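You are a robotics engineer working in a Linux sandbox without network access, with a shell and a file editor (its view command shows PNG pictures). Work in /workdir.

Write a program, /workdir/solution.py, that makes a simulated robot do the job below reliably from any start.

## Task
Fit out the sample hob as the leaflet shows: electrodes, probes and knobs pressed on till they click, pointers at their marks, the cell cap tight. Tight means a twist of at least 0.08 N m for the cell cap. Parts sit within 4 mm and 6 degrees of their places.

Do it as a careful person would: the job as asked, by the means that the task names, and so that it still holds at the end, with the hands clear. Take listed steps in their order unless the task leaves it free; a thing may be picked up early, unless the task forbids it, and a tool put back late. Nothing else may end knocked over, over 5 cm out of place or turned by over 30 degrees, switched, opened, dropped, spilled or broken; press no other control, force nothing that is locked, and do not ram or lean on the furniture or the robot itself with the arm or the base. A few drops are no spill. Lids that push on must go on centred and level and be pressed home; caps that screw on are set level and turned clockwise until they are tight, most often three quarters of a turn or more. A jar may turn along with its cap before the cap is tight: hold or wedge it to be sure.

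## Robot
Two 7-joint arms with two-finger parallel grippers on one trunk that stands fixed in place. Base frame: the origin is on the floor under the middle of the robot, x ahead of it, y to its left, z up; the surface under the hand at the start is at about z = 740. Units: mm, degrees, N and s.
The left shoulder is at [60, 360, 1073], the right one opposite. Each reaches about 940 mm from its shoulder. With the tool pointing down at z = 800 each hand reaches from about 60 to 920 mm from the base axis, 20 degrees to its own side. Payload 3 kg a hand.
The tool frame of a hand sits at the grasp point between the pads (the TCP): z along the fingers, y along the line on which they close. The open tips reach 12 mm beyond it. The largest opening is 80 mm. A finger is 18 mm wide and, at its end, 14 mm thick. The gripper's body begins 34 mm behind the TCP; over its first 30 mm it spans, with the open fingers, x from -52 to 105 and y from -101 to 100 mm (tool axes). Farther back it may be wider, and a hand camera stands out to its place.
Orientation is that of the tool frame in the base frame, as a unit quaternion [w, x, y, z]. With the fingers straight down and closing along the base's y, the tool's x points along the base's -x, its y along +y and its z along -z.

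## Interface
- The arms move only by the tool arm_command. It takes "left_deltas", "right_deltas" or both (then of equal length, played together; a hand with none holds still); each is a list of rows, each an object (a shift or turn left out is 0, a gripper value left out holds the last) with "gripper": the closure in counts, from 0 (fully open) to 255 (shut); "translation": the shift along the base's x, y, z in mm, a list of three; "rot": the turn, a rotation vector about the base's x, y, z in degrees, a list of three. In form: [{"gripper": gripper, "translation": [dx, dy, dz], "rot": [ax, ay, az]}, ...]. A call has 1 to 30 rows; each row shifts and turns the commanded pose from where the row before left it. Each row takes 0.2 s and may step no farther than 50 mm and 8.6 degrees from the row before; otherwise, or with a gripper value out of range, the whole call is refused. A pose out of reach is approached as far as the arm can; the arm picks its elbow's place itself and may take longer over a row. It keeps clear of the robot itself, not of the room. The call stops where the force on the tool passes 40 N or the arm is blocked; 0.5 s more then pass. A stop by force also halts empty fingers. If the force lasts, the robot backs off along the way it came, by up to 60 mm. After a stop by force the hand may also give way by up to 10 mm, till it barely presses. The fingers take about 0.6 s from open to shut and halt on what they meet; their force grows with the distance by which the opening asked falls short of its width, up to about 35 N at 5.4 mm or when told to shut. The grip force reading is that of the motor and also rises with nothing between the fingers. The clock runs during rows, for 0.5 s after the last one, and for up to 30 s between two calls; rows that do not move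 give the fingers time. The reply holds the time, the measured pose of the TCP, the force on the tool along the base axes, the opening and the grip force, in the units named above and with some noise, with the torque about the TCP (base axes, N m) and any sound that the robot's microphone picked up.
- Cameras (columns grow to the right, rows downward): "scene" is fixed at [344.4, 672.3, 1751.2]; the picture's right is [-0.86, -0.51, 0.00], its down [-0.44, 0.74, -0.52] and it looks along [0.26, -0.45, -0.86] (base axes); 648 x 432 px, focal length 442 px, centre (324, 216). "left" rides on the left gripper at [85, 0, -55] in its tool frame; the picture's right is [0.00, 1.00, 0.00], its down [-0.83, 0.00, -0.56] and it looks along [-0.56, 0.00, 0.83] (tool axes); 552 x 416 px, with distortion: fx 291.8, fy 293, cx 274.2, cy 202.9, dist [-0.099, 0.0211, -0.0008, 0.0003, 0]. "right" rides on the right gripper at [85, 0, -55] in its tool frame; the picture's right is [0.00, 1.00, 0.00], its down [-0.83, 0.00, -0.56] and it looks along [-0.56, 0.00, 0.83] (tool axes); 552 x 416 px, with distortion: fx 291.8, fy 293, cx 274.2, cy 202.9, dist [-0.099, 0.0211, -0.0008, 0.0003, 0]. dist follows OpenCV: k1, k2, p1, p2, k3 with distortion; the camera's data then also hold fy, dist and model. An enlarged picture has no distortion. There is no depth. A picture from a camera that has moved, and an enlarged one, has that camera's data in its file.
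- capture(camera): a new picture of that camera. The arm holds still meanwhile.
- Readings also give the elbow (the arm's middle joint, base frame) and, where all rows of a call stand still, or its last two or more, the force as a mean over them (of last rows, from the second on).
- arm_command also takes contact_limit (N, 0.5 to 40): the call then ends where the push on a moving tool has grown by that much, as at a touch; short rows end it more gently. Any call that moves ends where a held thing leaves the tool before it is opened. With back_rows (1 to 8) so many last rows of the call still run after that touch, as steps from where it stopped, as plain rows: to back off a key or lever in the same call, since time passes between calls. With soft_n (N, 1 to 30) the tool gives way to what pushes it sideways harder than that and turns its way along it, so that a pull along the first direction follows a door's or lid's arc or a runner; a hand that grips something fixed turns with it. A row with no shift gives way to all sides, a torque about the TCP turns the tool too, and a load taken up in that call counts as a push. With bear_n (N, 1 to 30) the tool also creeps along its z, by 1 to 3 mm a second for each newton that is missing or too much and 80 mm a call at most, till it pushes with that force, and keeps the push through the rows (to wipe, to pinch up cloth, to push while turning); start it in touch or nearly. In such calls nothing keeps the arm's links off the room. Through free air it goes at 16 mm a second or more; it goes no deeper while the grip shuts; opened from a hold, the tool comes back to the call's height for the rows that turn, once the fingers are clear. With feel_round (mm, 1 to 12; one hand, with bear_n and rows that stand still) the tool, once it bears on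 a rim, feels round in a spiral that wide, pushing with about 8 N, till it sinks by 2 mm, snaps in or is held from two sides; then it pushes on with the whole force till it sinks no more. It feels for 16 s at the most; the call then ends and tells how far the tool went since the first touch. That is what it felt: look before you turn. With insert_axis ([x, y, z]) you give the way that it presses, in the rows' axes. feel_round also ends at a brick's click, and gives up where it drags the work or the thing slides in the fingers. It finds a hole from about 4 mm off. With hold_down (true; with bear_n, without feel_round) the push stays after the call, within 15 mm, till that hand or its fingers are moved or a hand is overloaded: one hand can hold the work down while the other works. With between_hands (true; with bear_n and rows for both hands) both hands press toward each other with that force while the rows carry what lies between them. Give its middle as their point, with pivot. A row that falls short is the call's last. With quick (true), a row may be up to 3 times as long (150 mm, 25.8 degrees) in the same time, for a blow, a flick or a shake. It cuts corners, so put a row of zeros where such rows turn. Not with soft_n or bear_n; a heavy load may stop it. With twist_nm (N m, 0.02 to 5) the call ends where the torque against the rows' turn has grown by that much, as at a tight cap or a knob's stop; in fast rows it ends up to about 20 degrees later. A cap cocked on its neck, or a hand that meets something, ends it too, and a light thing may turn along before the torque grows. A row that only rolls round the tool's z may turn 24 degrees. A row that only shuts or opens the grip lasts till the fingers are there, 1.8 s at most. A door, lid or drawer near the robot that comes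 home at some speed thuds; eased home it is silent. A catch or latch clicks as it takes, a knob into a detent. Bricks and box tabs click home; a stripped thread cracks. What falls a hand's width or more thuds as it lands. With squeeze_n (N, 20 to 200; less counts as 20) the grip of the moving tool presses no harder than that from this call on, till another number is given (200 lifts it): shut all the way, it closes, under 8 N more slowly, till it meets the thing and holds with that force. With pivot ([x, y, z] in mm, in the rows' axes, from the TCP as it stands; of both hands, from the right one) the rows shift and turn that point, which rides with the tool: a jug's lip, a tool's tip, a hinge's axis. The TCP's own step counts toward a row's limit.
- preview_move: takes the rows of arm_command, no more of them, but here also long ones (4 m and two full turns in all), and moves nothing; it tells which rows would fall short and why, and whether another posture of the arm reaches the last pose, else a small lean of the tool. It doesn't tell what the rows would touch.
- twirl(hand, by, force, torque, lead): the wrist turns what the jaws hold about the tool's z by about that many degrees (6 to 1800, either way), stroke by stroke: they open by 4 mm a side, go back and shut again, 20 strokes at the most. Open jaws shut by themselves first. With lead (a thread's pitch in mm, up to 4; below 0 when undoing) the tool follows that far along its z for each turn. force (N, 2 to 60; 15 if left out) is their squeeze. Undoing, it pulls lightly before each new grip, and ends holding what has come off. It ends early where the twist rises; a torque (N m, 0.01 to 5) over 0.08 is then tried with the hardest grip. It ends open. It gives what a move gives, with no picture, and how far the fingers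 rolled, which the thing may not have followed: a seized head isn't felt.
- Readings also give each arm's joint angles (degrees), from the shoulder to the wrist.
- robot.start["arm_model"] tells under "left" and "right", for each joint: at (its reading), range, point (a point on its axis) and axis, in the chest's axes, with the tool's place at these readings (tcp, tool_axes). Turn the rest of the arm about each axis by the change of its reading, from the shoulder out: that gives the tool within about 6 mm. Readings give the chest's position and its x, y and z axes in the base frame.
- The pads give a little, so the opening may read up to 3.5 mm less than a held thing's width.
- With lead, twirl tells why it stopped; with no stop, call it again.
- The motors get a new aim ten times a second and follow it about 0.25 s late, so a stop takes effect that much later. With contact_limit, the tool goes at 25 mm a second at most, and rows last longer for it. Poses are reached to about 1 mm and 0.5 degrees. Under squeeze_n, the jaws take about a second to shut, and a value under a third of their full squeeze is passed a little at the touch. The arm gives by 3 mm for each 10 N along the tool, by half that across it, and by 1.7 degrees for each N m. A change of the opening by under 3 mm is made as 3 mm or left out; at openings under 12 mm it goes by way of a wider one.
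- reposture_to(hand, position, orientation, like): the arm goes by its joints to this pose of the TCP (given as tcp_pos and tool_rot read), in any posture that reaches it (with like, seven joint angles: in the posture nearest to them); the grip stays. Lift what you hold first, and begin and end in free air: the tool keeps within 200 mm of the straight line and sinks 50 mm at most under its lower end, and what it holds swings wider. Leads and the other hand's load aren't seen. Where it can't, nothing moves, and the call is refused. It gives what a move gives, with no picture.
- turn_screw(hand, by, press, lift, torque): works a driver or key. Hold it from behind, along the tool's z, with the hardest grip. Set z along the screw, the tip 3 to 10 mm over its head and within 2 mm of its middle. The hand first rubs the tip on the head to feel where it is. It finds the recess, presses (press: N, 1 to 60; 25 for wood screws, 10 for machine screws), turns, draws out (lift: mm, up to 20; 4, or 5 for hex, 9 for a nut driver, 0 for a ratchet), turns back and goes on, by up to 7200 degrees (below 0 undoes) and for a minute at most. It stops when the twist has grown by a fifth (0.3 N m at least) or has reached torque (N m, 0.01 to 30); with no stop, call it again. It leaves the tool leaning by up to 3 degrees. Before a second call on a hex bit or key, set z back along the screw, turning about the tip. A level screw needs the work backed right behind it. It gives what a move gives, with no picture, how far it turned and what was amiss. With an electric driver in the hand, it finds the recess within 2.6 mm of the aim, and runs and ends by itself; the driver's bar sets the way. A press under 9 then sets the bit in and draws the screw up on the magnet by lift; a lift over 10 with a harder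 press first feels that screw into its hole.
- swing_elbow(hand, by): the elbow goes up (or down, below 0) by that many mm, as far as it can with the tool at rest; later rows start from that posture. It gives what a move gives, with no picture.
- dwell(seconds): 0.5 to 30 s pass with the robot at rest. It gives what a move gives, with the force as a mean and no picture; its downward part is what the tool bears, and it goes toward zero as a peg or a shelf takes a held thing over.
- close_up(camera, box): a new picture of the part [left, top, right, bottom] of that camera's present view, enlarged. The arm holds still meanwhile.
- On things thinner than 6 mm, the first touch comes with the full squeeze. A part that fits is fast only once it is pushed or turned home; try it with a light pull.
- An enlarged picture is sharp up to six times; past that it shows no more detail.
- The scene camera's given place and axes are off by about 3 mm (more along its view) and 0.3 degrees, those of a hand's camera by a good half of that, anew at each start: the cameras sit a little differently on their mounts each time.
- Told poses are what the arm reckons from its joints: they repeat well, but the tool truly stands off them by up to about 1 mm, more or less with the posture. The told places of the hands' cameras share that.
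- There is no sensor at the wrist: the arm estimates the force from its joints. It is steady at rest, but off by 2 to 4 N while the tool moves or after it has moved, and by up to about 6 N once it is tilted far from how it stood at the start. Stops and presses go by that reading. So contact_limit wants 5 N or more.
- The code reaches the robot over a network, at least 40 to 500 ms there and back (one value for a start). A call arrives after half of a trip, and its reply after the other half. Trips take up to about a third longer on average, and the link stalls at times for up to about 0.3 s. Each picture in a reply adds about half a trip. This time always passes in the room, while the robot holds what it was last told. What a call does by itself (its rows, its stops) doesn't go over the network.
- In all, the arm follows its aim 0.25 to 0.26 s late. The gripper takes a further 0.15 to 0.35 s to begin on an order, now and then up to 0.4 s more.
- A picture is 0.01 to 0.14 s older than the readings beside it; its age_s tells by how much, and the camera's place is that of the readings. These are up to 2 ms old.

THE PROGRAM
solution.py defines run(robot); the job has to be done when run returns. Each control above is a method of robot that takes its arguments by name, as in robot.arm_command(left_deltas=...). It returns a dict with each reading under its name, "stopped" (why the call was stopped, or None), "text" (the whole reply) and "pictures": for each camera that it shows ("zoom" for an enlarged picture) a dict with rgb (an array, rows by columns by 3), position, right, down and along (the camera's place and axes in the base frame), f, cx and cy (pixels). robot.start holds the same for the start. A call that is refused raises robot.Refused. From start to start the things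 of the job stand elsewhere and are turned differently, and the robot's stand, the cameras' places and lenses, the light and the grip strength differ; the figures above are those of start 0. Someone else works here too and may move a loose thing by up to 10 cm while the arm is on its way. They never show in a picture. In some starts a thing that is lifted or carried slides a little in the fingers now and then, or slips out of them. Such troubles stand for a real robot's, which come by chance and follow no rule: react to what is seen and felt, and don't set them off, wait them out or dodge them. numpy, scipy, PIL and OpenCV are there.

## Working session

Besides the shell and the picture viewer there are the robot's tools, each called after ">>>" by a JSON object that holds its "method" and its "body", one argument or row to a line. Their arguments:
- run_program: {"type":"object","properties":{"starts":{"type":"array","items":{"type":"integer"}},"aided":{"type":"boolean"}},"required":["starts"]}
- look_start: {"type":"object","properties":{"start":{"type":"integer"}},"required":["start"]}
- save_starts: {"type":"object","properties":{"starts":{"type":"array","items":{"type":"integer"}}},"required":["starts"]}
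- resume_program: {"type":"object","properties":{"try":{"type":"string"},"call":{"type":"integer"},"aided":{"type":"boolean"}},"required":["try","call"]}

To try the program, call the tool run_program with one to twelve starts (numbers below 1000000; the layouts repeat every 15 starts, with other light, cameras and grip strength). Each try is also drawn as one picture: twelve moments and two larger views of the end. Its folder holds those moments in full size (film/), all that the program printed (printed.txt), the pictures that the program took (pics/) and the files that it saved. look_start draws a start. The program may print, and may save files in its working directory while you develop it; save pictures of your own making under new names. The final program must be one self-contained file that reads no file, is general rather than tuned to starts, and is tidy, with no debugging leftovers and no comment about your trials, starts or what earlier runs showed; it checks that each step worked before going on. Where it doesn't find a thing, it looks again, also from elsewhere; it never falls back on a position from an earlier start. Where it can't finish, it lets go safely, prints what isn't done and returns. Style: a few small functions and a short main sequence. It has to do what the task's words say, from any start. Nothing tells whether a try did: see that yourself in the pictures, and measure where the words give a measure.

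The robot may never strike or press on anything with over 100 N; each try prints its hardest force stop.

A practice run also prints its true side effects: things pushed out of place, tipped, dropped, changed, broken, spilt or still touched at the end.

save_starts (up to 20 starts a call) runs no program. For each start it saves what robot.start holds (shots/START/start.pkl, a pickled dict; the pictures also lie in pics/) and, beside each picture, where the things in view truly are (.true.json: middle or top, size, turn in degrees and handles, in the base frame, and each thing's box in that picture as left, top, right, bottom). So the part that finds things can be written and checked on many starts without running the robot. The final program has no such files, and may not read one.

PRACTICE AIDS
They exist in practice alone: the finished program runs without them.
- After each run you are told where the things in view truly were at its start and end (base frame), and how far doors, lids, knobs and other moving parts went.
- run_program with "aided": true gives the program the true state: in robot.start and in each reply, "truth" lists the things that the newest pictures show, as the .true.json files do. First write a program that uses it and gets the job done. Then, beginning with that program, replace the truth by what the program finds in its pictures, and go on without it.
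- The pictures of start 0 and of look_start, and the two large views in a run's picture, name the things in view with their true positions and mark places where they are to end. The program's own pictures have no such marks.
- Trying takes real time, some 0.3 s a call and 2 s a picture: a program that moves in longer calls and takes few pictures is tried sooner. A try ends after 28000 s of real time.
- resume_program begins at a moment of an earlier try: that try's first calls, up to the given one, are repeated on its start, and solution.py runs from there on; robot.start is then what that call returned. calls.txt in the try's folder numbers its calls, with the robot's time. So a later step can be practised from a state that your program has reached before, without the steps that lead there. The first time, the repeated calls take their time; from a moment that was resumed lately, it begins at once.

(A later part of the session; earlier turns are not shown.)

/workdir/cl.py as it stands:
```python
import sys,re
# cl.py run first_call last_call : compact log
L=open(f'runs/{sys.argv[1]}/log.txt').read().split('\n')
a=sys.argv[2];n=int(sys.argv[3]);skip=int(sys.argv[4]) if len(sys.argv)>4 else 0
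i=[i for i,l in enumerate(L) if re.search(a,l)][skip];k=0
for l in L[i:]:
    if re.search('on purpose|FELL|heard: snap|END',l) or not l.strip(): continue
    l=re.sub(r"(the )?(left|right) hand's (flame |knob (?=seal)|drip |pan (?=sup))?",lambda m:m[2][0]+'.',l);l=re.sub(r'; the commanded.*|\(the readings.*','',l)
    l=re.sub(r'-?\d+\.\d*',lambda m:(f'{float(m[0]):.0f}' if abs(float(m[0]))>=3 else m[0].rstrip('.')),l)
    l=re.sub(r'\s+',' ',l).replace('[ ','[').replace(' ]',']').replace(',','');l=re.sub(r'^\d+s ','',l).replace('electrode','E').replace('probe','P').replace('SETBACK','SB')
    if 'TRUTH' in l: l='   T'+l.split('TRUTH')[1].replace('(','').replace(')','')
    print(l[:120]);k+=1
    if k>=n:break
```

>>> {"method": "run_program", "body": {
  "starts": [2,3,4,5,6,7],
  "aided": true
}}

```text
start 2: the program ran to its end; ended at 1872 s after 701 calls; force stops 0; side effects: hob cell on the floor; picture: runs/027_start2/film.png
truly, at the start (base frame, mm): drip pan middle [641.0, 436.0, 747.0], turned -86.0 degrees; burner crown middle [865.0, 623.0, 753.0], turned -120.0 degrees; flame ring middle [702.0, 585.0, 746.0], turned -76.0 degrees; centre cap middle [597.0, 275.0, 748.0], turned -122.0 degrees; pan support middle [830.0, 422.0, 769.0], turned -88.0 degrees; knob seal middle [568.0, 552.0, 743.0], turned -82.0 degrees; drip pan middle [648.0, -247.0, 747.0], turned -81.0 degrees; burner crown middle [872.0, -410.0, 753.0], turned -103.0 degrees; flame ring middle [708.0, -410.0, 746.0], turned -92.0 degrees; centre cap middle [561.0, -73.0, 748.0], turned -69.0 degrees; pan support middle [844.0, -233.0, 769.0], turned -96.0 degrees; knob seal middle [597.0, -373.0, 743.0], turned -53.0 degrees; igniter cell middle [588.0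, 100.0, 769.0], turned -90.0 degrees; burner electrode middle [588.0, 195.0, 767.0], turned -90.0 degrees; flame probe middle [588.0, 150.0, 767.0], turned -90.0 degrees; pointer knob middle [588.0, 328.0, 751.0], turned -90.0 degrees
truly, at the end (base frame, mm): drip pan middle [811.0, 222.0, 805.0], turned -83.0 degrees; burner crown middle [811.0, 222.0, 816.0], turned -120.0 degrees; flame ring middle [811.0, 223.0, 828.0], turned -32.0 degrees; centre cap middle [811.0, 222.0, 828.0], turned -122.0 degrees; pan support middle [810.0, 222.0, 827.0], turned -90.0 degrees; knob seal middle [685.0, 175.0, 801.0], turned -80.0 degrees; drip pan middle [811.0, -22.0, 805.0], turned -116.0 degrees; burner crown middle [810.0, -21.0, 816.0], turned -103.0 degrees; flame ring middle [809.0, -22.0, 828.0], turned -123.0 degrees; centre cap middle [810.0, -22.0, 828.0], turned -56.0 degrees; pan support middle [811.0, -22.0, 827.0], turned -90.0 degrees; knob seal middle [685.0, 25.0, 801.0], turned -22.0 degrees; burner electrode middle [832.0, 222.0, 822.0], turned -180.0 degrees; flame probe middle [789.0, 222.0, 822.0], turned -90.0 degrees; pointer knob middle [685.0, 175.0, 817.0], turned -90.0 degrees; burner electrode middle [832.0, -22.0, 822.0], turned -75.0 degrees
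The hob is fitted out.

start 3: the program ran to its end; ended at 1536 s after 647 calls; force stops 0; side effects: none; picture: runs/027_start3/film.png
truly, at the start (base frame, mm): drip pan middle [623.0, 443.0, 747.0], turned -100.0 degrees; burner crown middle [902.0, 621.0, 753.0], turned -60.0 degrees; flame ring middle [689.0, 623.0, 746.0], turned -82.0 degrees; centre cap middle [599.0, 277.0, 748.0], turned -100.0 degrees; pan support middle [821.0, 427.0, 769.0], turned -89.0 degrees; knob seal middle [569.0, 588.0, 743.0], turned -78.0 degrees; drip pan middle [624.0, -245.0, 747.0], turned -100.0 degrees; burner crown middle [874.0, -424.0, 753.0], turned -78.0 degrees; flame ring middle [704.0, -410.0, 746.0], turned -109.0 degrees; centre cap middle [602.0, -60.0, 748.0], turned -72.0 degrees; pan support middle [845.0, -232.0, 769.0], turned -91.0 degrees; knob seal middle [587.0, -375.0, 743.0], turned -54.0 degrees; igniter cell middle [588.0, 100.0, 769.0], turned -90.0 degrees; burner electrode middle [588.0, 195.0, 767.0], turned -90.0 degrees; flame probe middle [588.0, 150.0, 767.0], turned -90.0 degrees; pointer knob middle [595.0, 328.0, 751.0], turned -90.0 degrees
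truly, at the end (base frame, mm): drip pan middle [811.0, 221.0, 805.0], turned -76.0 degrees; burner crown middle [811.0, 221.0, 816.0], turned -62.0 degrees; flame ring middle [811.0, 220.0, 828.0], turned -111.0 degrees; centre cap middle [810.0, 222.0, 828.0], turned -100.0 degrees; pan support middle [812.0, 221.0, 827.0], turned -91.0 degrees; knob seal middle [686.0, 175.0, 801.0], turned -75.0 degrees; drip pan middle [809.0, -23.0, 805.0], turned -135.0 degrees; burner crown middle [810.0, -22.0, 816.0], turned -63.0 degrees; flame ring middle [810.0, -23.0, 828.0], turned -142.0 degrees; centre cap middle [809.0, -22.0, 828.0], turned -87.0 degrees; pan support middle [809.0, -24.0, 827.0], turned -90.0 degrees; igniter cell middle [686.0, 100.0, 797.0], turned 105.0 degrees; burner electrode middle [715.0, 203.0, 804.0], turned -85.0 degrees; flame probe middle [789.0, 222.0, 822.0], turned -106.0 degrees; pointer knob middle [595.0, 329.0, 751.0], turned -90.0 degrees; cell cap middle [685.0, 100.0, 814.0], turned 72.0 degrees
The hob is fitted out.

start 4: the program ran to its end; ended at 846 s after 273 calls; force stops 0; side effects: hob probe1 on the floor; picture: runs/027_start4/film.png
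truly, at the start (base frame, mm): drip pan middle [614.0, 432.0, 747.0], turned -92.0 degrees; burner crown middle [862.0, 616.0, 753.0], turned -66.0 degrees; flame ring middle [702.0, 589.0, 746.0], turned -99.0 degrees; centre cap middle [562.0, 260.0, 748.0], turned -69.0 degrees; pan support middle [818.0, 436.0, 769.0], turned -92.0 degrees; knob seal middle [593.0, 611.0, 743.0], turned -121.0 degrees; drip pan middle [651.0, -248.0, 747.0], turned -98.0 degrees; burner crown middle [832.0, -393.0, 753.0], turned -83.0 degrees; flame ring middle [706.0, -417.0, 746.0], turned -79.0 degrees; centre cap middle [564.0, -59.0, 748.0], turned -82.0 degrees; pan support middle [846.0, -237.0, 769.0], turned -84.0 degrees; knob seal middle [586.0, -409.0, 743.0], turned -84.0 degrees; igniter cell middle [588.0, 100.0, 769.0], turned -90.0 degrees; burner electrode middle [588.0, 195.0, 767.0], turned -90.0 degrees; flame probe middle [588.0, 150.0, 767.0], turned -90.0 degrees; pointer knob middle [593.0, 316.0, 751.0], turned -99.0 degrees
truly, at the end (base frame, mm): drip pan middle [614.0, 432.0, 747.0], turned -92.0 degrees; burner crown middle [862.0, 616.0, 753.0], turned -66.0 degrees; flame ring middle [702.0, 589.0, 746.0], turned -99.0 degrees; centre cap middle [562.0, 260.0, 748.0], turned -69.0 degrees; pan support middle [818.0, 436.0, 769.0], turned -92.0 degrees; knob seal middle [593.0, 611.0, 743.0], turned -121.0 degrees; drip pan middle [651.0, -248.0, 747.0], turned -98.0 degrees; burner crown middle [832.0, -393.0, 753.0], turned -83.0 degrees; flame ring middle [706.0, -417.0, 746.0], turned -79.0 degrees; centre cap middle [564.0, -59.0, 748.0], turned -82.0 degrees; pan support middle [846.0, -237.0, 769.0], turned -84.0 degrees; knob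 seal middle [586.0, -409.0, 743.0], turned -84.0 degrees; igniter cell middle [589.0, 99.0, 769.0], turned 90.0 degrees; burner electrode middle [684.0, 198.0, 804.0], turned -99.0 degrees; flame probe middle [790.0, 222.0, 822.0], turned 30.0 degrees; pointer knob middle [593.0, 316.0, 751.0], turned -99.0 degrees
CRASH

start 5: the program ran to its end; ended at 1655 s after 662 calls; force stops 0; side effects: none; picture: runs/027_start5/film.png
truly, at the start (base frame, mm): drip pan middle [634.0, 437.0, 747.0], turned -90.0 degrees; burner crown middle [827.0, 621.0, 753.0], turned -100.0 degrees; flame ring middle [688.0, 600.0, 746.0], turned -108.0 degrees; centre cap middle [555.0, 258.0, 748.0], turned -78.0 degrees; pan support middle [830.0, 435.0, 769.0], turned -90.0 degrees; knob seal middle [587.0, 560.0, 743.0], turned -107.0 degrees; drip pan middle [628.0, -234.0, 747.0], turned -88.0 degrees; burner crown middle [890.0, -400.0, 753.0], turned -82.0 degrees; flame ring middle [711.0, -429.0, 746.0], turned -95.0 degrees; centre cap middle [586.0, -66.0, 748.0], turned -91.0 degrees; pan support middle [826.0, -225.0, 769.0], turned -97.0 degrees; knob seal middle [592.0, -397.0, 743.0], turned -88.0 degrees; igniter cell middle [588.0, 100.0, 769.0], turned -90.0 degrees; burner electrode middle [588.0, 195.0, 767.0], turned -90.0 degrees; flame probe middle [588.0, 150.0, 767.0], turned -90.0 degrees; pointer knob middle [611.0, 305.0, 751.0], turned -99.0 degrees
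truly, at the end (base frame, mm): drip pan middle [809.0, 224.0, 805.0], turned -94.0 degrees; burner crown middle [810.0, 222.0, 816.0], turned -100.0 degrees; flame ring middle [810.0, 223.0, 828.0], turned -108.0 degrees; centre cap middle [810.0, -22.0, 828.0], turned -62.0 degrees; pan support middle [809.0, 223.0, 827.0], turned -90.0 degrees; knob seal middle [685.0, 176.0, 801.0], turned -112.0 degrees; drip pan middle [810.0, -21.0, 805.0], turned -88.0 degrees; burner crown middle [810.0, -22.0, 816.0], turned -81.0 degrees; flame ring middle [810.0, -23.0, 828.0], turned -113.0 degrees; centre cap middle [810.0, 222.0, 828.0], turned -91.0 degrees; pan support middle [810.0, -22.0, 827.0], turned -90.0 degrees; knob seal middle [667.0, -445.0, 760.0], turned 130.0 degrees; igniter cell middle [685.0, 100.0, 797.0], turned 117.0 degrees; burner electrode middle [831.0, 222.0, 822.0], turned 1.0 degrees; flame probe middle [789.0, 222.0, 822.0], turned -103.0 degrees; pointer knob middle [685.0, 175.0, 817.0], turned -90.0 degrees
The hob is fitted out.

start 6: the program ran to its end; ended at 1738 s after 768 calls; force stops 0; side effects: none; picture: runs/027_start6/film.png
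truly, at the start (base frame, mm): drip pan middle [635.0, 454.0, 747.0], turned -88.0 degrees; burner crown middle [833.0, 626.0, 753.0], turned -124.0 degrees; flame ring middle [713.0, 629.0, 746.0], turned -91.0 degrees; centre cap middle [612.0, 277.0, 748.0], turned -80.0 degrees; pan support middle [827.0, 432.0, 769.0], turned -92.0 degrees; knob seal middle [616.0, 587.0, 743.0], turned -64.0 degrees; drip pan middle [676.0, -243.0, 747.0], turned -99.0 degrees; burner crown middle [835.0, -402.0, 753.0], turned -83.0 degrees; flame ring middle [706.0, -406.0, 746.0], turned -77.0 degrees; centre cap middle [559.0, -76.0, 748.0], turned -85.0 degrees; pan support middle [863.0, -247.0, 769.0], turned -94.0 degrees; knob seal middle [592.0, -391.0, 743.0], turned -70.0 degrees; igniter cell middle [588.0, 100.0, 769.0], turned -90.0 degrees; burner electrode middle [588.0, 195.0, 767.0], turned -90.0 degrees; flame probe middle [588.0, 150.0, 767.0], turned -90.0 degrees; pointer knob middle [608.0, 343.0, 751.0], turned -69.0 degrees
truly, at the end (base frame, mm): drip pan middle [810.0, 221.0, 805.0], turned -91.0 degrees; burner crown middle [811.0, 222.0, 816.0], turned -124.0 degrees; flame ring middle [810.0, 221.0, 828.0], turned -31.0 degrees; centre cap middle [810.0, 222.0, 828.0], turned -51.0 degrees; pan support middle [809.0, 221.0, 827.0], turned -90.0 degrees; knob seal middle [685.0, 175.0, 801.0], turned -67.0 degrees; drip pan middle [809.0, -22.0, 805.0], turned -116.0 degrees; burner crown middle [810.0, -22.0, 816.0], turned -69.0 degrees; flame ring middle [810.0, -23.0, 828.0], turned -119.0 degrees; centre cap middle [810.0, -22.0, 828.0], turned -80.0 degrees; pan support middle [808.0, -22.0, 827.0], turned -90.0 degrees; knob seal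 middle [685.0, 24.0, 801.0], turned -71.0 degrees; burner electrode middle [831.0, 222.0, 822.0], turned -4.0 degrees; flame probe middle [788.0, -22.0, 822.0], turned 99.0 degrees; pointer knob middle [685.0, 175.0, 817.0], turned -89.0 degrees; burner electrode middle [831.0, -22.0, 822.0], turned -90.0 degrees
The hob is fitted out.

start 7: the program ran to its end; ended at 1872 s after 742 calls; force stops 0; side effects: none; picture: runs/027_start7/film.png
truly, at the start (base frame, mm): drip pan middle [615.0, 436.0, 747.0], turned -90.0 degrees; burner crown middle [850.0, 614.0, 753.0], turned -57.0 degrees; flame ring middle [707.0, 597.0, 746.0], turned -91.0 degrees; centre cap middle [607.0, 266.0, 748.0], turned -61.0 degrees; pan support middle [817.0, 440.0, 769.0], turned -89.0 degrees; knob seal middle [562.0, 569.0, 743.0], turned -95.0 degrees; drip pan middle [653.0, -255.0, 747.0], turned -87.0 degrees; burner crown middle [918.0, -399.0, 753.0], turned -64.0 degrees; flame ring middle [700.0, -421.0, 746.0], turned -104.0 degrees; centre cap middle [575.0, -76.0, 748.0], turned -99.0 degrees; pan support middle [835.0, -232.0, 769.0], turned -92.0 degrees; knob seal middle [582.0, -401.0, 743.0], turned -78.0 degrees; igniter cell middle [588.0, 100.0, 769.0], turned -90.0 degrees; burner electrode middle [588.0, 195.0, 767.0], turned -90.0 degrees; flame probe middle [588.0, 150.0, 767.0], turned -90.0 degrees; pointer knob middle [603.0, 325.0, 751.0], turned -79.0 degrees
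truly, at the end (base frame, mm): drip pan middle [811.0, 221.0, 805.0], turned -101.0 degrees; burner crown middle [810.0, 221.0, 816.0], turned -57.0 degrees; flame ring middle [810.0, 221.0, 828.0], turned -91.0 degrees; centre cap middle [607.0, 266.0, 748.0], turned -61.0 degrees; pan support middle [810.0, 222.0, 827.0], turned -89.0 degrees; knob seal middle [685.0, 176.0, 801.0], turned -66.0 degrees; drip pan middle [809.0, -21.0, 805.0], turned -132.0 degrees; burner crown middle [811.0, -23.0, 816.0], turned -64.0 degrees; flame ring middle [811.0, -23.0, 828.0], turned -47.0 degrees; centre cap middle [811.0, -22.0, 828.0], turned -27.0 degrees; pan support middle [809.0, -21.0, 827.0], turned -90.0 degrees; knob seal middle [684.0, 25.0, 801.0], turned -66.0 degrees; igniter cell middle [571.0, 65.0, 751.0], turned 92.0 degrees; burner electrode middle [832.0, 222.0, 822.0], turned 179.0 degrees; flame probe middle [789.0, 222.0, 822.0], turned -105.0 degrees; pointer knob middle [685.0, 175.0, 817.0], turned -90.0 degrees
The hob is fitted out.
```

```bash
cd /workdir && cat > res.sh <<'E'
for d in runs/$1_*; do echo "${d##*start}: $(grep RESULT $d/log.txt | sed -E "s/.*RESULT //; s/(left|right) hand's /\1./g; s/left/l/g; s/right/r/g" | tr '\n' ';')"; done
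E
bash res.sh 027; grep -h -A25 Traceback runs/027_start4/log.txt | tail -9 | cut -c1-170; for d in runs/027_*; do grep SETBACK $d/log.txt | grep -v purpose | sed -E "s/^[0-9]+s c[0-9]+ p[0-9]+ SETBACK //; s/(the )?(left|right) hand's //g" | cut -c1-80| sort | uniq -c | sed "s/^ */${d##*start}: /"; done
```

```text
2: ok l.electrode 1;ok r.centre cap 1;ok r.crown 1;ok l.flame ring 1;FAILED l.cell;ok l.cell cap 1;ok r.knob seal 1;
3: FAILED l.electrode;ok r.electrode 1;ok l.drip pan 2;ok r.pan support 1;ok r.knob 1;FAILED l.knob;
4: ok l.flame probe 1;FAILED l.electrode;
5: ok l.electrode 1;FAILED r.electrode;FAILED r.knob seal;
6: FAILED l.flame probe;ok l.electrode 1;ok r.flame probe 1;ok r.centre cap 1;ok l.centre cap 1;ok l.crown 2;ok l.cell 1;ok l.cell cap 1;ok r.knob 1;ok l.knob 1;
7: ok l.electrode 1;ok r.flame probe 1;ok r.centre cap 1;ok l.drip pan 1;FAILED l.centre cap;ok r.flame ring 1;FAILED l.cell;ok l.cell cap 1;ok l.knob seal 1;ok r.knob 1;
    ~~~~~~~~~~^^^^^^^^^^^^^
  File "solution.py", line 998, in track_down
    fit, view = examine(bench, part, middle)
                ~~~~~~~^^^^^^^^^^^^^^^^^^^^^
  File "solution.py", line 1519, in examine
    r = _examine(bench, part, middle); note("TRUTH", truth_of(part)); return r
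  File "solution.py", line 986, in examine
    fits = [fit_shape(views, shape, [place] * 2, axes, (3, 3, 3, 8, .01), 3)
            ~~~~~~~~~^^^^^^^^^^^^^^^^^^^^^^^^^^^^^^^^^^^^^^^^^^^^^^^^^^^^^^^
2: 1 cell can't find cell
3: 1 drip pan the fingers didn't close on drip pan
3: 1 electrode can't find electrode
3: 3 knob the fingers met something above knob
4: 3 electrode the fingers met something above electrode
5: 1 centre cap centre cap isn't where it was
5: 3 electrode the fingers met something above electrode
5: 1 knob seal can't find knob seal
6: 1 crown stopped in row 8 (left hand): the held thing left the tool; the commanded 
6: 3 flame probe the fingers met something above flame probe
6: 1 flame ring stopped in row 4 (left hand): the held thing left the tool; the comma
7: 1 cell can't find cell
7: 4 centre cap the fingers met something above centre cap
```

```bash
cd /workdir && f(){ echo "== $1"; grep -B${3:-4} -m1 "SETBACK $2.*met something" runs/027_start$1/log.txt > /tmp/l.txt; mkdir -p runs/tmp; cp /tmp/l.txt runs/tmp/log.txt; python cl.py tmp . 9; c=$(tail -1 /tmp/l.txt | awk '{print substr($2,2)}'); awk -v c=$c '$1>=c-1 && $1<=c' runs/027_start$1/moves.txt | cut -c1-130; }; f 3 "left hand's knob"; f 4 "left hand's electrode"; f 5 "right hand's electrode"; f 6 "left hand's flame probe"; f 7 "left hand's centre cap"; grep -h -A40 Traceback runs/027_start4/log.txt | tail -8 | cut -c1-170
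```

```text
== 3
   T [[595 329 751] 0]
c613 p171 EXAM l.knob [639 253 752] [627 248 780] 96 0.46
c613 p171 PLAN l.knob [627 248 780] 50 [641 248 783 -180 -5 0] 45 left
c615 p171 SB l.knob the fingers met something above l.knob
614 1463 arm_com left 13  [639.5 247.5 819.8] [-1.3 -0.2  0.7] 44.9 0.0 [  -6   32   17  114  -13   41 -161] 
615 1465 arm_com left 4 6 [640.3 247.4 787.4] [-5.   0.3  0.8] 44.5 0.1 [  -5   36   16  113  -14   38 -160] STOP
== 4
c130 p27 EXAM l.E [751 213 819] [784 223 809] 110 0.25
   T [[684 198 804] 91]
c136 p30 EXAM l.E [685 201 803] [664 202 804] 91 0.63
c136 p30 PLAN l.E [664 202 804] 49 [691 198 814 -180 -20 0] 28 left
c138 p30 SB l.E the fingers met something above l.E
137 344 arm_com left 14  [690.5 197.8 832. ] [ 0.2  0.2 -2.2] 27.9 0.0 [   2   47   14   82   -6   71 -163] 
138 345 arm_com left 2 6 [690.5 198.1 831.2] [ 0.9  0.7 -2.8] 27.7 0.1 [   2   47   14   82   -6   71 -163] STOP
== 5
c171 p36 EXAM r.E [682 161 820] [687 173 799] 5 0.43
   T [[832 222 822] 0]
c175 p38 EXAM r.E [577 26 762] [590 5 760] 108 0.57
c175 p38 PLAN r.E [590 5 760] 84 [575 29 765 -50 19 -23] 28 right
c177 p38 SB r.E the fingers met something above r.E
176 474 arm_com right 28  [574.3  27.9 790. ] [ 2.1 -1.7 -0.3] 28.2 0.0 [ 89  61 -51 102  21  40  86] 
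177 476 arm_com right 3 6 [575.2  29.3 770.4] [ 1.3 -1.4 -1. ] 28.3 0.1 [ 88  63 -50 101  22  40  88] STOP
== 6
c70 p18 EXAM l.P [708 193 820] [679 175 818] 122 0.18
   T [[625 154 746] 89]
c76 p21 EXAM l.P [628 157 762] [643 163 745] 89 0.67
c76 p21 PLAN l.P [643 163 745] 57 [619 151 759 -160 38 14] 26 left
c78 p21 SB l.P the fingers met something above l.P
77 174 arm_com left 11  [618.9 150.8 774.3] [-0.3 -1.   1.4] 26.2 0.1 [ 73  55 -54 124 -48  -9 -68] 
78 175 arm_com left 2 6 [618.7 151.2 773.1] [ 1.8 -1.3  2.9] 26.2 0.0 [ 73  56 -54 124 -48 -10 -68] STOP
== 7
c296 p61 SEAT l.pan [0.6 -0.5 -0] 0.66 [0.5 -0.5 0.1] 0.19 0.67 0
c296 p61 RESULT ok l.pan 1
c298 p62 LOC l.centre cap [0.3 1.5 0] 0.82
c298 p62 PLAN l.centre cap [607 265 740] 6 [607 265 756 -180 0 0] 40 left
c300 p62 SB l.centre cap the fingers met something above l.centre cap
299 714 arm_com left 2  [607.3 265.7 776.9] [-0.6 -1.5  0.9] 39.5 0.0 [   9   31    1  125    0   24 -170] 
300 716 arm_com left 3 6 [607.6 265.8 775.3] [ 0.2 -1.3  0.3] 39.5 0.0 [   9   32    1  124   -1   24 -170] STOP
    pairs = [nearest_edges(view, shape, guess, axes, reach) for view, guess in zip(views, guesses)]
             ~~~~~~~~~~~~~^^^^^^^^^^^^^^^^^^^^^^^^^^^^^^^^^
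  File "solution.py", line 363, in nearest_edges
    slopes = cv2.blur(np.linalg.norm(np.gradient(shades, .25, axis=1), axis=2), (5, 1))
cv2.error: OpenCV(4.12.0) /io/opencv/modules/imgproc/src/box_filter.dispatch.cpp:370: error: (-215:Assertion failed) !_src.empty() in function 'boxFilter'


845s c273 p80 END [('drip pan', [614.0, 432.0, 747.0], -92.0, 0), ('burner crown', [862.0, 616.0, 753.0], -66.0, 0), ('flame ring', [702.0, 589.0, 746.0], -99.0, 0), ('ce
```

```bash
cd /workdir && wc -l src/*.py && cat build.sh && cat src/a_head.py && cat src/c_arm.py
```

```text
  168 src/a_head.py
  238 src/b_vision.py
  165 src/c_arm.py
  320 src/d_bench.py
  217 src/e_find.py
  347 src/f_job.py
   46 src/z_dev.py
 1501 total
#!/bin/bash
cd /workdir
if [ "$1" = final ]; then cat src/[a-f]_*.py | grep -v '^ *note(' > solution.py
elif [ -n "$1" ]; then (cat src/[a-f]_*.py; sed "/^#EXP/r $1" src/z_dev.py) > solution.py
else cat src/[a-f]_*.py src/z_dev.py > solution.py; fi
python -m py_compile solution.py && wc -l solution.py
"""Fits out the sample hob, step by step in the order of its leaflet.

Lengths are in mm and angles in degrees.  A hand pose is the array (x, y, z, yaw, lean x,
lean y); its lean points the way that the fingertips stand off the vertical.  The place of
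a thing is the middle of its foot.
"""
from contextlib import suppress
from dataclasses import KW_ONLY, dataclass, field
from functools import cached_property
from itertools import groupby, product

import cv2
import numpy as np
from scipy.ndimage import map_coordinates
from scipy.optimize import least_squares
from scipy.spatial.transform import Rotation


class Setback(Exception):
    """A step didn't go as planned."""


# ------------------------------------------------------------------ geometry

def polar(radius, angle, z=0.0):
    a = np.radians(angle)
    return np.stack(np.broadcast_arrays(radius * np.cos(a), radius * np.sin(a), z), -1)


def bearing(vector):
    return np.degrees(np.arctan2(vector[1], vector[0]))


def wrap(angle, period=360):
    return (angle + period / 2) % period - period / 2


def grid(*axes):
    return np.stack(np.meshgrid(*axes, indexing="ij"), -1).reshape(-1, len(axes)).astype(float)


def span(half, step):
    return np.arange(-(half // step), half // step + 1) * step


def rotation(vector):
    return Rotation.from_rotvec(vector, degrees=True).as_matrix()


def spun(yaw):
    return rotation([0, 0, yaw])


def axes_of(pose):
    return rotation([pose[5], -pose[4], 0]) @ spun(pose[3]) @ np.diag([-1, 1, -1])


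def pose_at(point, heading=0, tilt=0, spin=0, tool_point=(0, 0, 0)):
    """The pose that has tool_point at point and leans by tilt towards heading."""
    pose = np.r_[point, heading + spin, polar(tilt, heading)[:2]].astype(float)
    pose[:3] -= axes_of(pose) @ tool_point
    return pose


def pose_from(point, axes):
    lean = polar(np.degrees(np.arccos(min(1, -axes[2, 2]))), bearing(axes[:, 2]))[:2]
    yaw = -bearing((axes_of(np.r_[0, 0, 0, 0, lean]).T @ axes)[:, 0])
    return np.r_[point, yaw, lean]


def tipped(pose, turn, about):
    return pose_from(about + turn @ (pose[:3] - about), turn @ axes_of(pose))


def tilt_of(axes):
    return np.degrees(np.arccos(np.clip(axes[2, 2], -1, 1)))


def leaning(tilt, heading):
    """The turn that takes an upright thing's top towards heading."""
    return rotation(polar(tilt, heading + 90))


def angle_between(a, b):
    return np.degrees(np.arctan2(np.linalg.norm(np.cross(a, b)), a @ b))


def near(point, places, within=9):
    """Whether a point lies straight over or under one of the places."""
    return any(np.hypot(*(point - place)[:2]) < within for place in places)


def shifted(pose, by):
    return pose + np.r_[by, 0, 0, 0]


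def raised(pose, by):
    return shifted(pose, (0, 0, by))


# ------------------------------------------------------------------ the hob and its parts

@dataclass(eq=False)
class Shape:
    """A turned shape; its profile of (radius, height) runs anticlockwise.  Stripes tell the
    colours at some heights, marks where its pointer or arms are."""
    name: str
    colour: str
    profile: list
    stripes: dict = None
    marks: list = ()
    mark_colour: str = ""
    period: int = 0

    def __post_init__(self):
        self.profile = np.array(self.profile, float)
        self.radius, self.height = self.profile.max(0)
        self.bore = self.profile[:, 0].min()
        self.tall, self.slender = self.height > self.radius, self.height > 3 * self.radius
        self.turns = range(0, 360, self.period or 15)
        self.stripes = self.stripes or {self.colour: [self.height / 2]}
        section = np.zeros((int(self.height * 4) + 3, int(self.radius * 4) + 3), np.uint8)
        cv2.fillPoly(section, [np.int32(self.profile * 4 + .5)], 1)
        self.section = cv2.erode(section, np.ones((3, 3), np.uint8)) > 0
        self.tops = (section * np.arange(len(section))[:, None]).max(0) / 4

    def contains(self, points):
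        r = np.minimum(np.hypot(points[..., 0], points[..., 1]) * 4 + .5, len(self.tops) - 1)
        z = np.clip(points[..., 2] * 4 + .5, -1, len(self.section) - 1)
        return self.section[np.floor(z).astype(int), r.astype(int)]

    def rings(self, heights, margin=0, step=15):
        return polar(self.radius + margin, *grid(np.arange(0, 360, step), heights).T)

    def attitudes(self, step):
        """The ways that the shape may lie after a fall, that many degrees apart."""
        for tilt in np.arange(0, 181 if self.tall else 46, step):
            count = max(1, round(360 * np.sin(np.radians(tilt)) / step))
            yield from (leaning(tilt, 360 * i / count) for i in range(count))


ROD = [(0, 0), (2.2, 0), (2.5, 8.5), (5.45, 8.5), (5.45, 12.6), (5.45, 36.1)]
PROBE = Shape("flame probe", "copper", ROD + [(2.9, 36.1), (1.8, 43), (0, 43)],
              {"copper": [16, 24, 33], "brass": [10.5]})
ELECTRODE = Shape("electrode", "light", ROD + [(1.1, 36.1), (.6, 43), (0, 43)],
                  {"light": [16, 24, 33], "brass": [10.5]})
CENTRE_CAP = Shape("centre cap", "gold", [(9.5, 0), (14, 0), (14, 15), (13, 16), (0, 16), (0, 12), (9.5, 12)])
PAN = Shape("drip pan", "light", [(40, 0), (70, 0), (70, 14.4), (67.3, 14.4), (67.3, 3), (40, 3)])
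CROWN = Shape("crown", "light", [(29.3, 0), (33, 0), (33, 7), (44, 7), (44, 19), (32, 19),
                                 (32, 26), (29.3, 26)])
RING = Shape("flame ring", "gold", [(35.5, 0), (45, 0), (45, 12.8), (33.8, 12.8), (33.8, 1.7)])
SUPPORT = Shape("pan support", "dark", [(71.6, 0), (78.3, 0), (78.3, 10.4), (71.6, 10.4)],
                marks=[(r, 58) for r in (49, 56, 63, 70, 75)], mark_colour="dark", period=90)
CELL = Shape("cell", "copper", [(0, 0), (7, 0), (7, 33.3), (7, 47.4), (2.6, 47.4), (2.6, 50), (0, 50)],
             {"blue": [4, 16, 29], "copper": [37, 44]})
CELL_CAP = Shape("cell cap", "red", [(12, 0), (16, 0), (16, 26), (15, 27), (0, 27), (0, 24), (12, 24)])
SEAL = Shape("knob seal", "light", [(4.7, 0), (22, 0), (22, 6), (5.5, 6), (4.7, 5)])
KNOB = Shape("knob", "dark", [(5, 0), (18, 0), (18, 21), (16, 23), (0, 23), (0, 14), (4.3, 14)],
             marks=[(r, 23) for r in (10, 12, 14, 16)], mark_colour="warm", period=360)
BURNER = Shape("burner", "dark", [(0, 0), (39, 0), (39, 12), (34, 12), (34, .3), (9, .3),
                                  (9, 33), (8, 34), (0, 34)])
NECK = Shape("neck", "dark", [(7.6, 0), (11.5, 0), (11.5, 12), (7.6, 12)])
ROD_HOLDER = Shape("holder", "light", [(0, 0), (8, 0), (8, 12), (0, 12)])
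CELL_HOLDER = Shape("holder", "light", [(0, 0), (12, 0), (12, 16), (0, 16)])
SHAFT = Shape("shaft", "gold", [(0, 0), (4, 0), (4, 20), (3, 21), (0, 21)])

LEAFLET = [(PROBE, ELECTRODE), (CENTRE_CAP, PAN), (CROWN,), (RING,), (SUPPORT,), (CELL,),
           (CELL_CAP,), (SEAL,), (KNOB,)]


# ------------------------------------------------------------------ the arms

TIP = 12.5
FULL_STRETCH = 717


def block(xs, ys, zs, step=12):
    """Points along the edges of a block."""
    points = grid(*(np.linspace(a, b, 2 + int(abs(b - a) / step)) for a, b in (xs, ys, zs)))
    return points[((points == points.min(0)) | (points == points.max(0))).sum(1) >= 2]


PAD = grid(span(9, 1), [0], np.arange(-5, TIP + .1, .5))
FINGER = np.vstack([block((-9, 9), (0, 14), (-5, TIP), 5), block((-10, 10), (10, 26), (-30, -20))])
PALM = np.vstack([block((-22, 22), (-103, 103), (-100, -32), 9), grid(span(11, 11), span(99, 9), [-32]),
                  block((-55, -30), (-18, 18), (-82, -42)), block((30, 114), (-14, 14), (-84, -46), 9),
                  grid(np.arange(30, 114, 9), [0], [-46]), block((-45, 45), (-45, 45), (-150, -100), 30)])
WRIST = np.array([(x, y, -np.sqrt(60 ** 2 - x * x)) for x, y in grid(span(50, 25), span(130, 13))])


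class Arm:
    def __init__(self, robot, side):
        self.robot, self.side, self.reply = robot, side, robot.start
        self.sign = 1 if side == "left" else -1
        self.shoulder = np.array([60, 360 * self.sign, 1073])
        self.mount, self.mat, self.load, self.clicked = np.zeros(6), None, None, False

    def reading(self, name):
        return np.array(self.reply[f"{self.side}_{name}"], float)

    @property
    def pose(self):
        axes = Rotation.from_quat(np.roll(self.reading("tool_rot"), -1)).as_matrix()
        return self.unwound(pose_from(self.reading("tcp_pos"), axes))

    @property
    def opening(self):
        return float(self.reading("opening"))

    def wrist_turn(self, pose):
        """How far the last joint stands from the middle of its range in that pose."""
        return wrap(pose[3] - bearing(pose[:3] - self.shoulder) + 45 * self.sign)

    def unwound(self, pose):
        yaw = self.wrist_turn(pose) + bearing(pose[:3] - self.shoulder) - 45 * self.sign
        return np.r_[pose[:3], yaw, pose[4:]]

    def wrist(self, pose):
        """The middle of the wrist in that pose, and the axis that it bends about."""
        along = axes_of(pose)[:, 2]
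        across = np.cross(along, pose[:3] - self.shoulder)
        across /= np.linalg.norm(across)
        return pose[:3] - 207 * along - 88 * np.cross(across, along), across

    def stretch(self, pose):
        return np.linalg.norm(self.wrist(pose)[0] - self.shoulder)

    def reaches(self, pose):
        """Whether the arm gets to a pose with its elbow up and its wrist within its ranges."""
        way, stretch = self.wrist(pose)[0] - self.shoulder, self.stretch(pose)
        if stretch > FULL_STRETCH or abs(self.wrist_turn(pose)) > 148:
            return False
        forearm = angle_between(way, [0, 0, 1]) + np.degrees(np.arccos(stretch / 786 + 60.6 / stretch))
        outwards, sideways, _ = np.r_[pose[4:], 0] @ spun(bearing(way))
        return forearm + outwards < 197 and abs(sideways) < 32

    def points(self, pose, opening):
        """Points on the outside of the fingers, the hand and the wrist."""
        finger = FINGER + [0, opening / 2, 0]
        hand = np.vstack([PALM, finger, finger * [1, -1, 1]]) @ axes_of(pose).T + pose[:3]
        middle, across = self.wrist(pose)
        return np.vstack([hand, middle + WRIST @ [np.cross(across, [0, 0, 1]), across, [0, 0, 1]]])

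    def holds(self, width=None):
        """Whether the pads press on something, and on something of that width if it is given."""
        fits = width is None or width - 9 < self.opening < width + 3
        return fits and self.opening > 1 and self.reading("gripper_force") > 4

    def ask(self, control, **arguments):
        try:
            return getattr(self.robot, control)(**arguments)
        except self.robot.Refused as refusal:
            raise Setback(f"{control} was refused: {refusal}") from None

    def play(self, rows, **guard):
        """Plays rows.  Returns whether a touch ended them."""
        self.reply = self.ask("arm_command", **{f"{self.side}_deltas": rows}, **guard)
        self.clicked |= "snap" in self.reply["text"]
        stopped = self.reply["stopped"]
        if stopped and "as much as was asked" not in stopped and "feel_round" not in guard:
            raise Setback(stopped)
        return bool(stopped)

    def go(self, *poses, step=45, rest=0, opening=None, **guard):
        """Moves from the measured pose through the poses.  Returns whether a touch ended that."""
        path = [self.pose]
        for pose, stride in zip(map(self.unwound, poses), np.broadcast_to(step, len(poses))):
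            change = pose - path[-1]
            count = max(np.linalg.norm(change[:3]) / stride, np.linalg.norm(change[3:]) / 7)
            path += list(np.linspace(path[-1], pose, int(np.ceil(count - .01)) + 1)[1:])
        path += [path[-1]] * rest
        for first in range(0, len(path) - 1, 30):
            leg = path[first:first + 31]
            rows = [{"translation": (b - a)[:3].tolist(),
                     "rot": Rotation.from_matrix(axes_of(b) @ axes_of(a).T).as_rotvec(True).tolist()}
                    for a, b in zip(leg, leg[1:])]
            if opening is not None:
                rows[0]["gripper"] = round(255 * (1 - opening / 80))
            if self.play(rows, **guard):
                return True
        if "out of reach" in self.reply["text"] and np.linalg.norm(self.pose - path[-1]) > 5:
            raise Setback("a pose was out of reach")
        return False

    def rise(self, by, step=15):
        self.play([{"translation": [0, 0, step]}] * round(by / step))

    def lower(self, *poses, step):
        """Moves through the poses, but only as far as a touch."""
        return self.go(*poses, step=step, contact_limit=6 if self.stretch(poses[-1]) < 708 else 10)

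    def feel_in(self):
        """Feels round for the hole that the foot of a held pin stands next to."""
        self.play([{}] * 2, bear_n=12, feel_round=3, insert_axis=[0, 0, -1])

    def grip(self, opening):
        self.play([{"gripper": round(255 * (1 - opening / 80))}])

    def untwist(self):
        """Brings the elbow back over the arm where the shoulder has wound up."""
        joints = self.reading("joint angles")
        if max(abs(joints[0]) - 30, abs(joints[2])) > 65:
            note("UNTWIST", joints)
            self.go(np.r_[self.pose[:2], 1020, self.pose[3:]])
            with suppress(Setback):
                self.reply = self.ask(
                    "reposture_to", hand=self.side, position=self.reading("tcp_pos").tolist(),
                    orientation=self.reading("tool_rot").tolist(),
                    like=[0, abs(joints[1]), 0, joints[3], 0, *joints[5:]])

    def look(self, points=None):
        """A picture of the hand's camera; with points, an enlarged one that holds them."""
        if points is None:
            picture = self.ask("capture", camera=self.side)["pictures"][self.side]
        else:
            picture = self.ask("close_up", camera=self.side, box=self.box_round(points))["pictures"]["zoom"]
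        view = View(picture, self.pose, self.opening, self.mount, self.mat)
        self.mat = view.mat
        return view

    def box_round(self, points):
        camera, pose = self.robot.start["pictures"][self.side], self.pose
        size = np.array(camera["rgb"].shape[1::-1])
        q = ((points - pose[:3]) @ axes_of(pose) - CAMERA_AT) @ CAMERA_AXES.T
        uv = q[:, :2] / np.maximum(q[:, 2:], 20) * camera["f"] + [camera["cx"], camera["cy"]]
        half = size / 2 * np.clip((np.ptp(uv, axis=0) / size).max(), .2, .999)
        middle = np.clip((uv.min(0) + uv.max(0)) / 2, half + .1, size - half - .1)
        return np.r_[middle - half, middle + half].tolist()


def camera_pose(point, distance, heading, tilt, spin):
    """The pose from which the hand's camera has point in its middle."""
    return pose_at(point, heading, tilt, spin, CAMERA_AT + distance * CAMERA_AXES[2])
```

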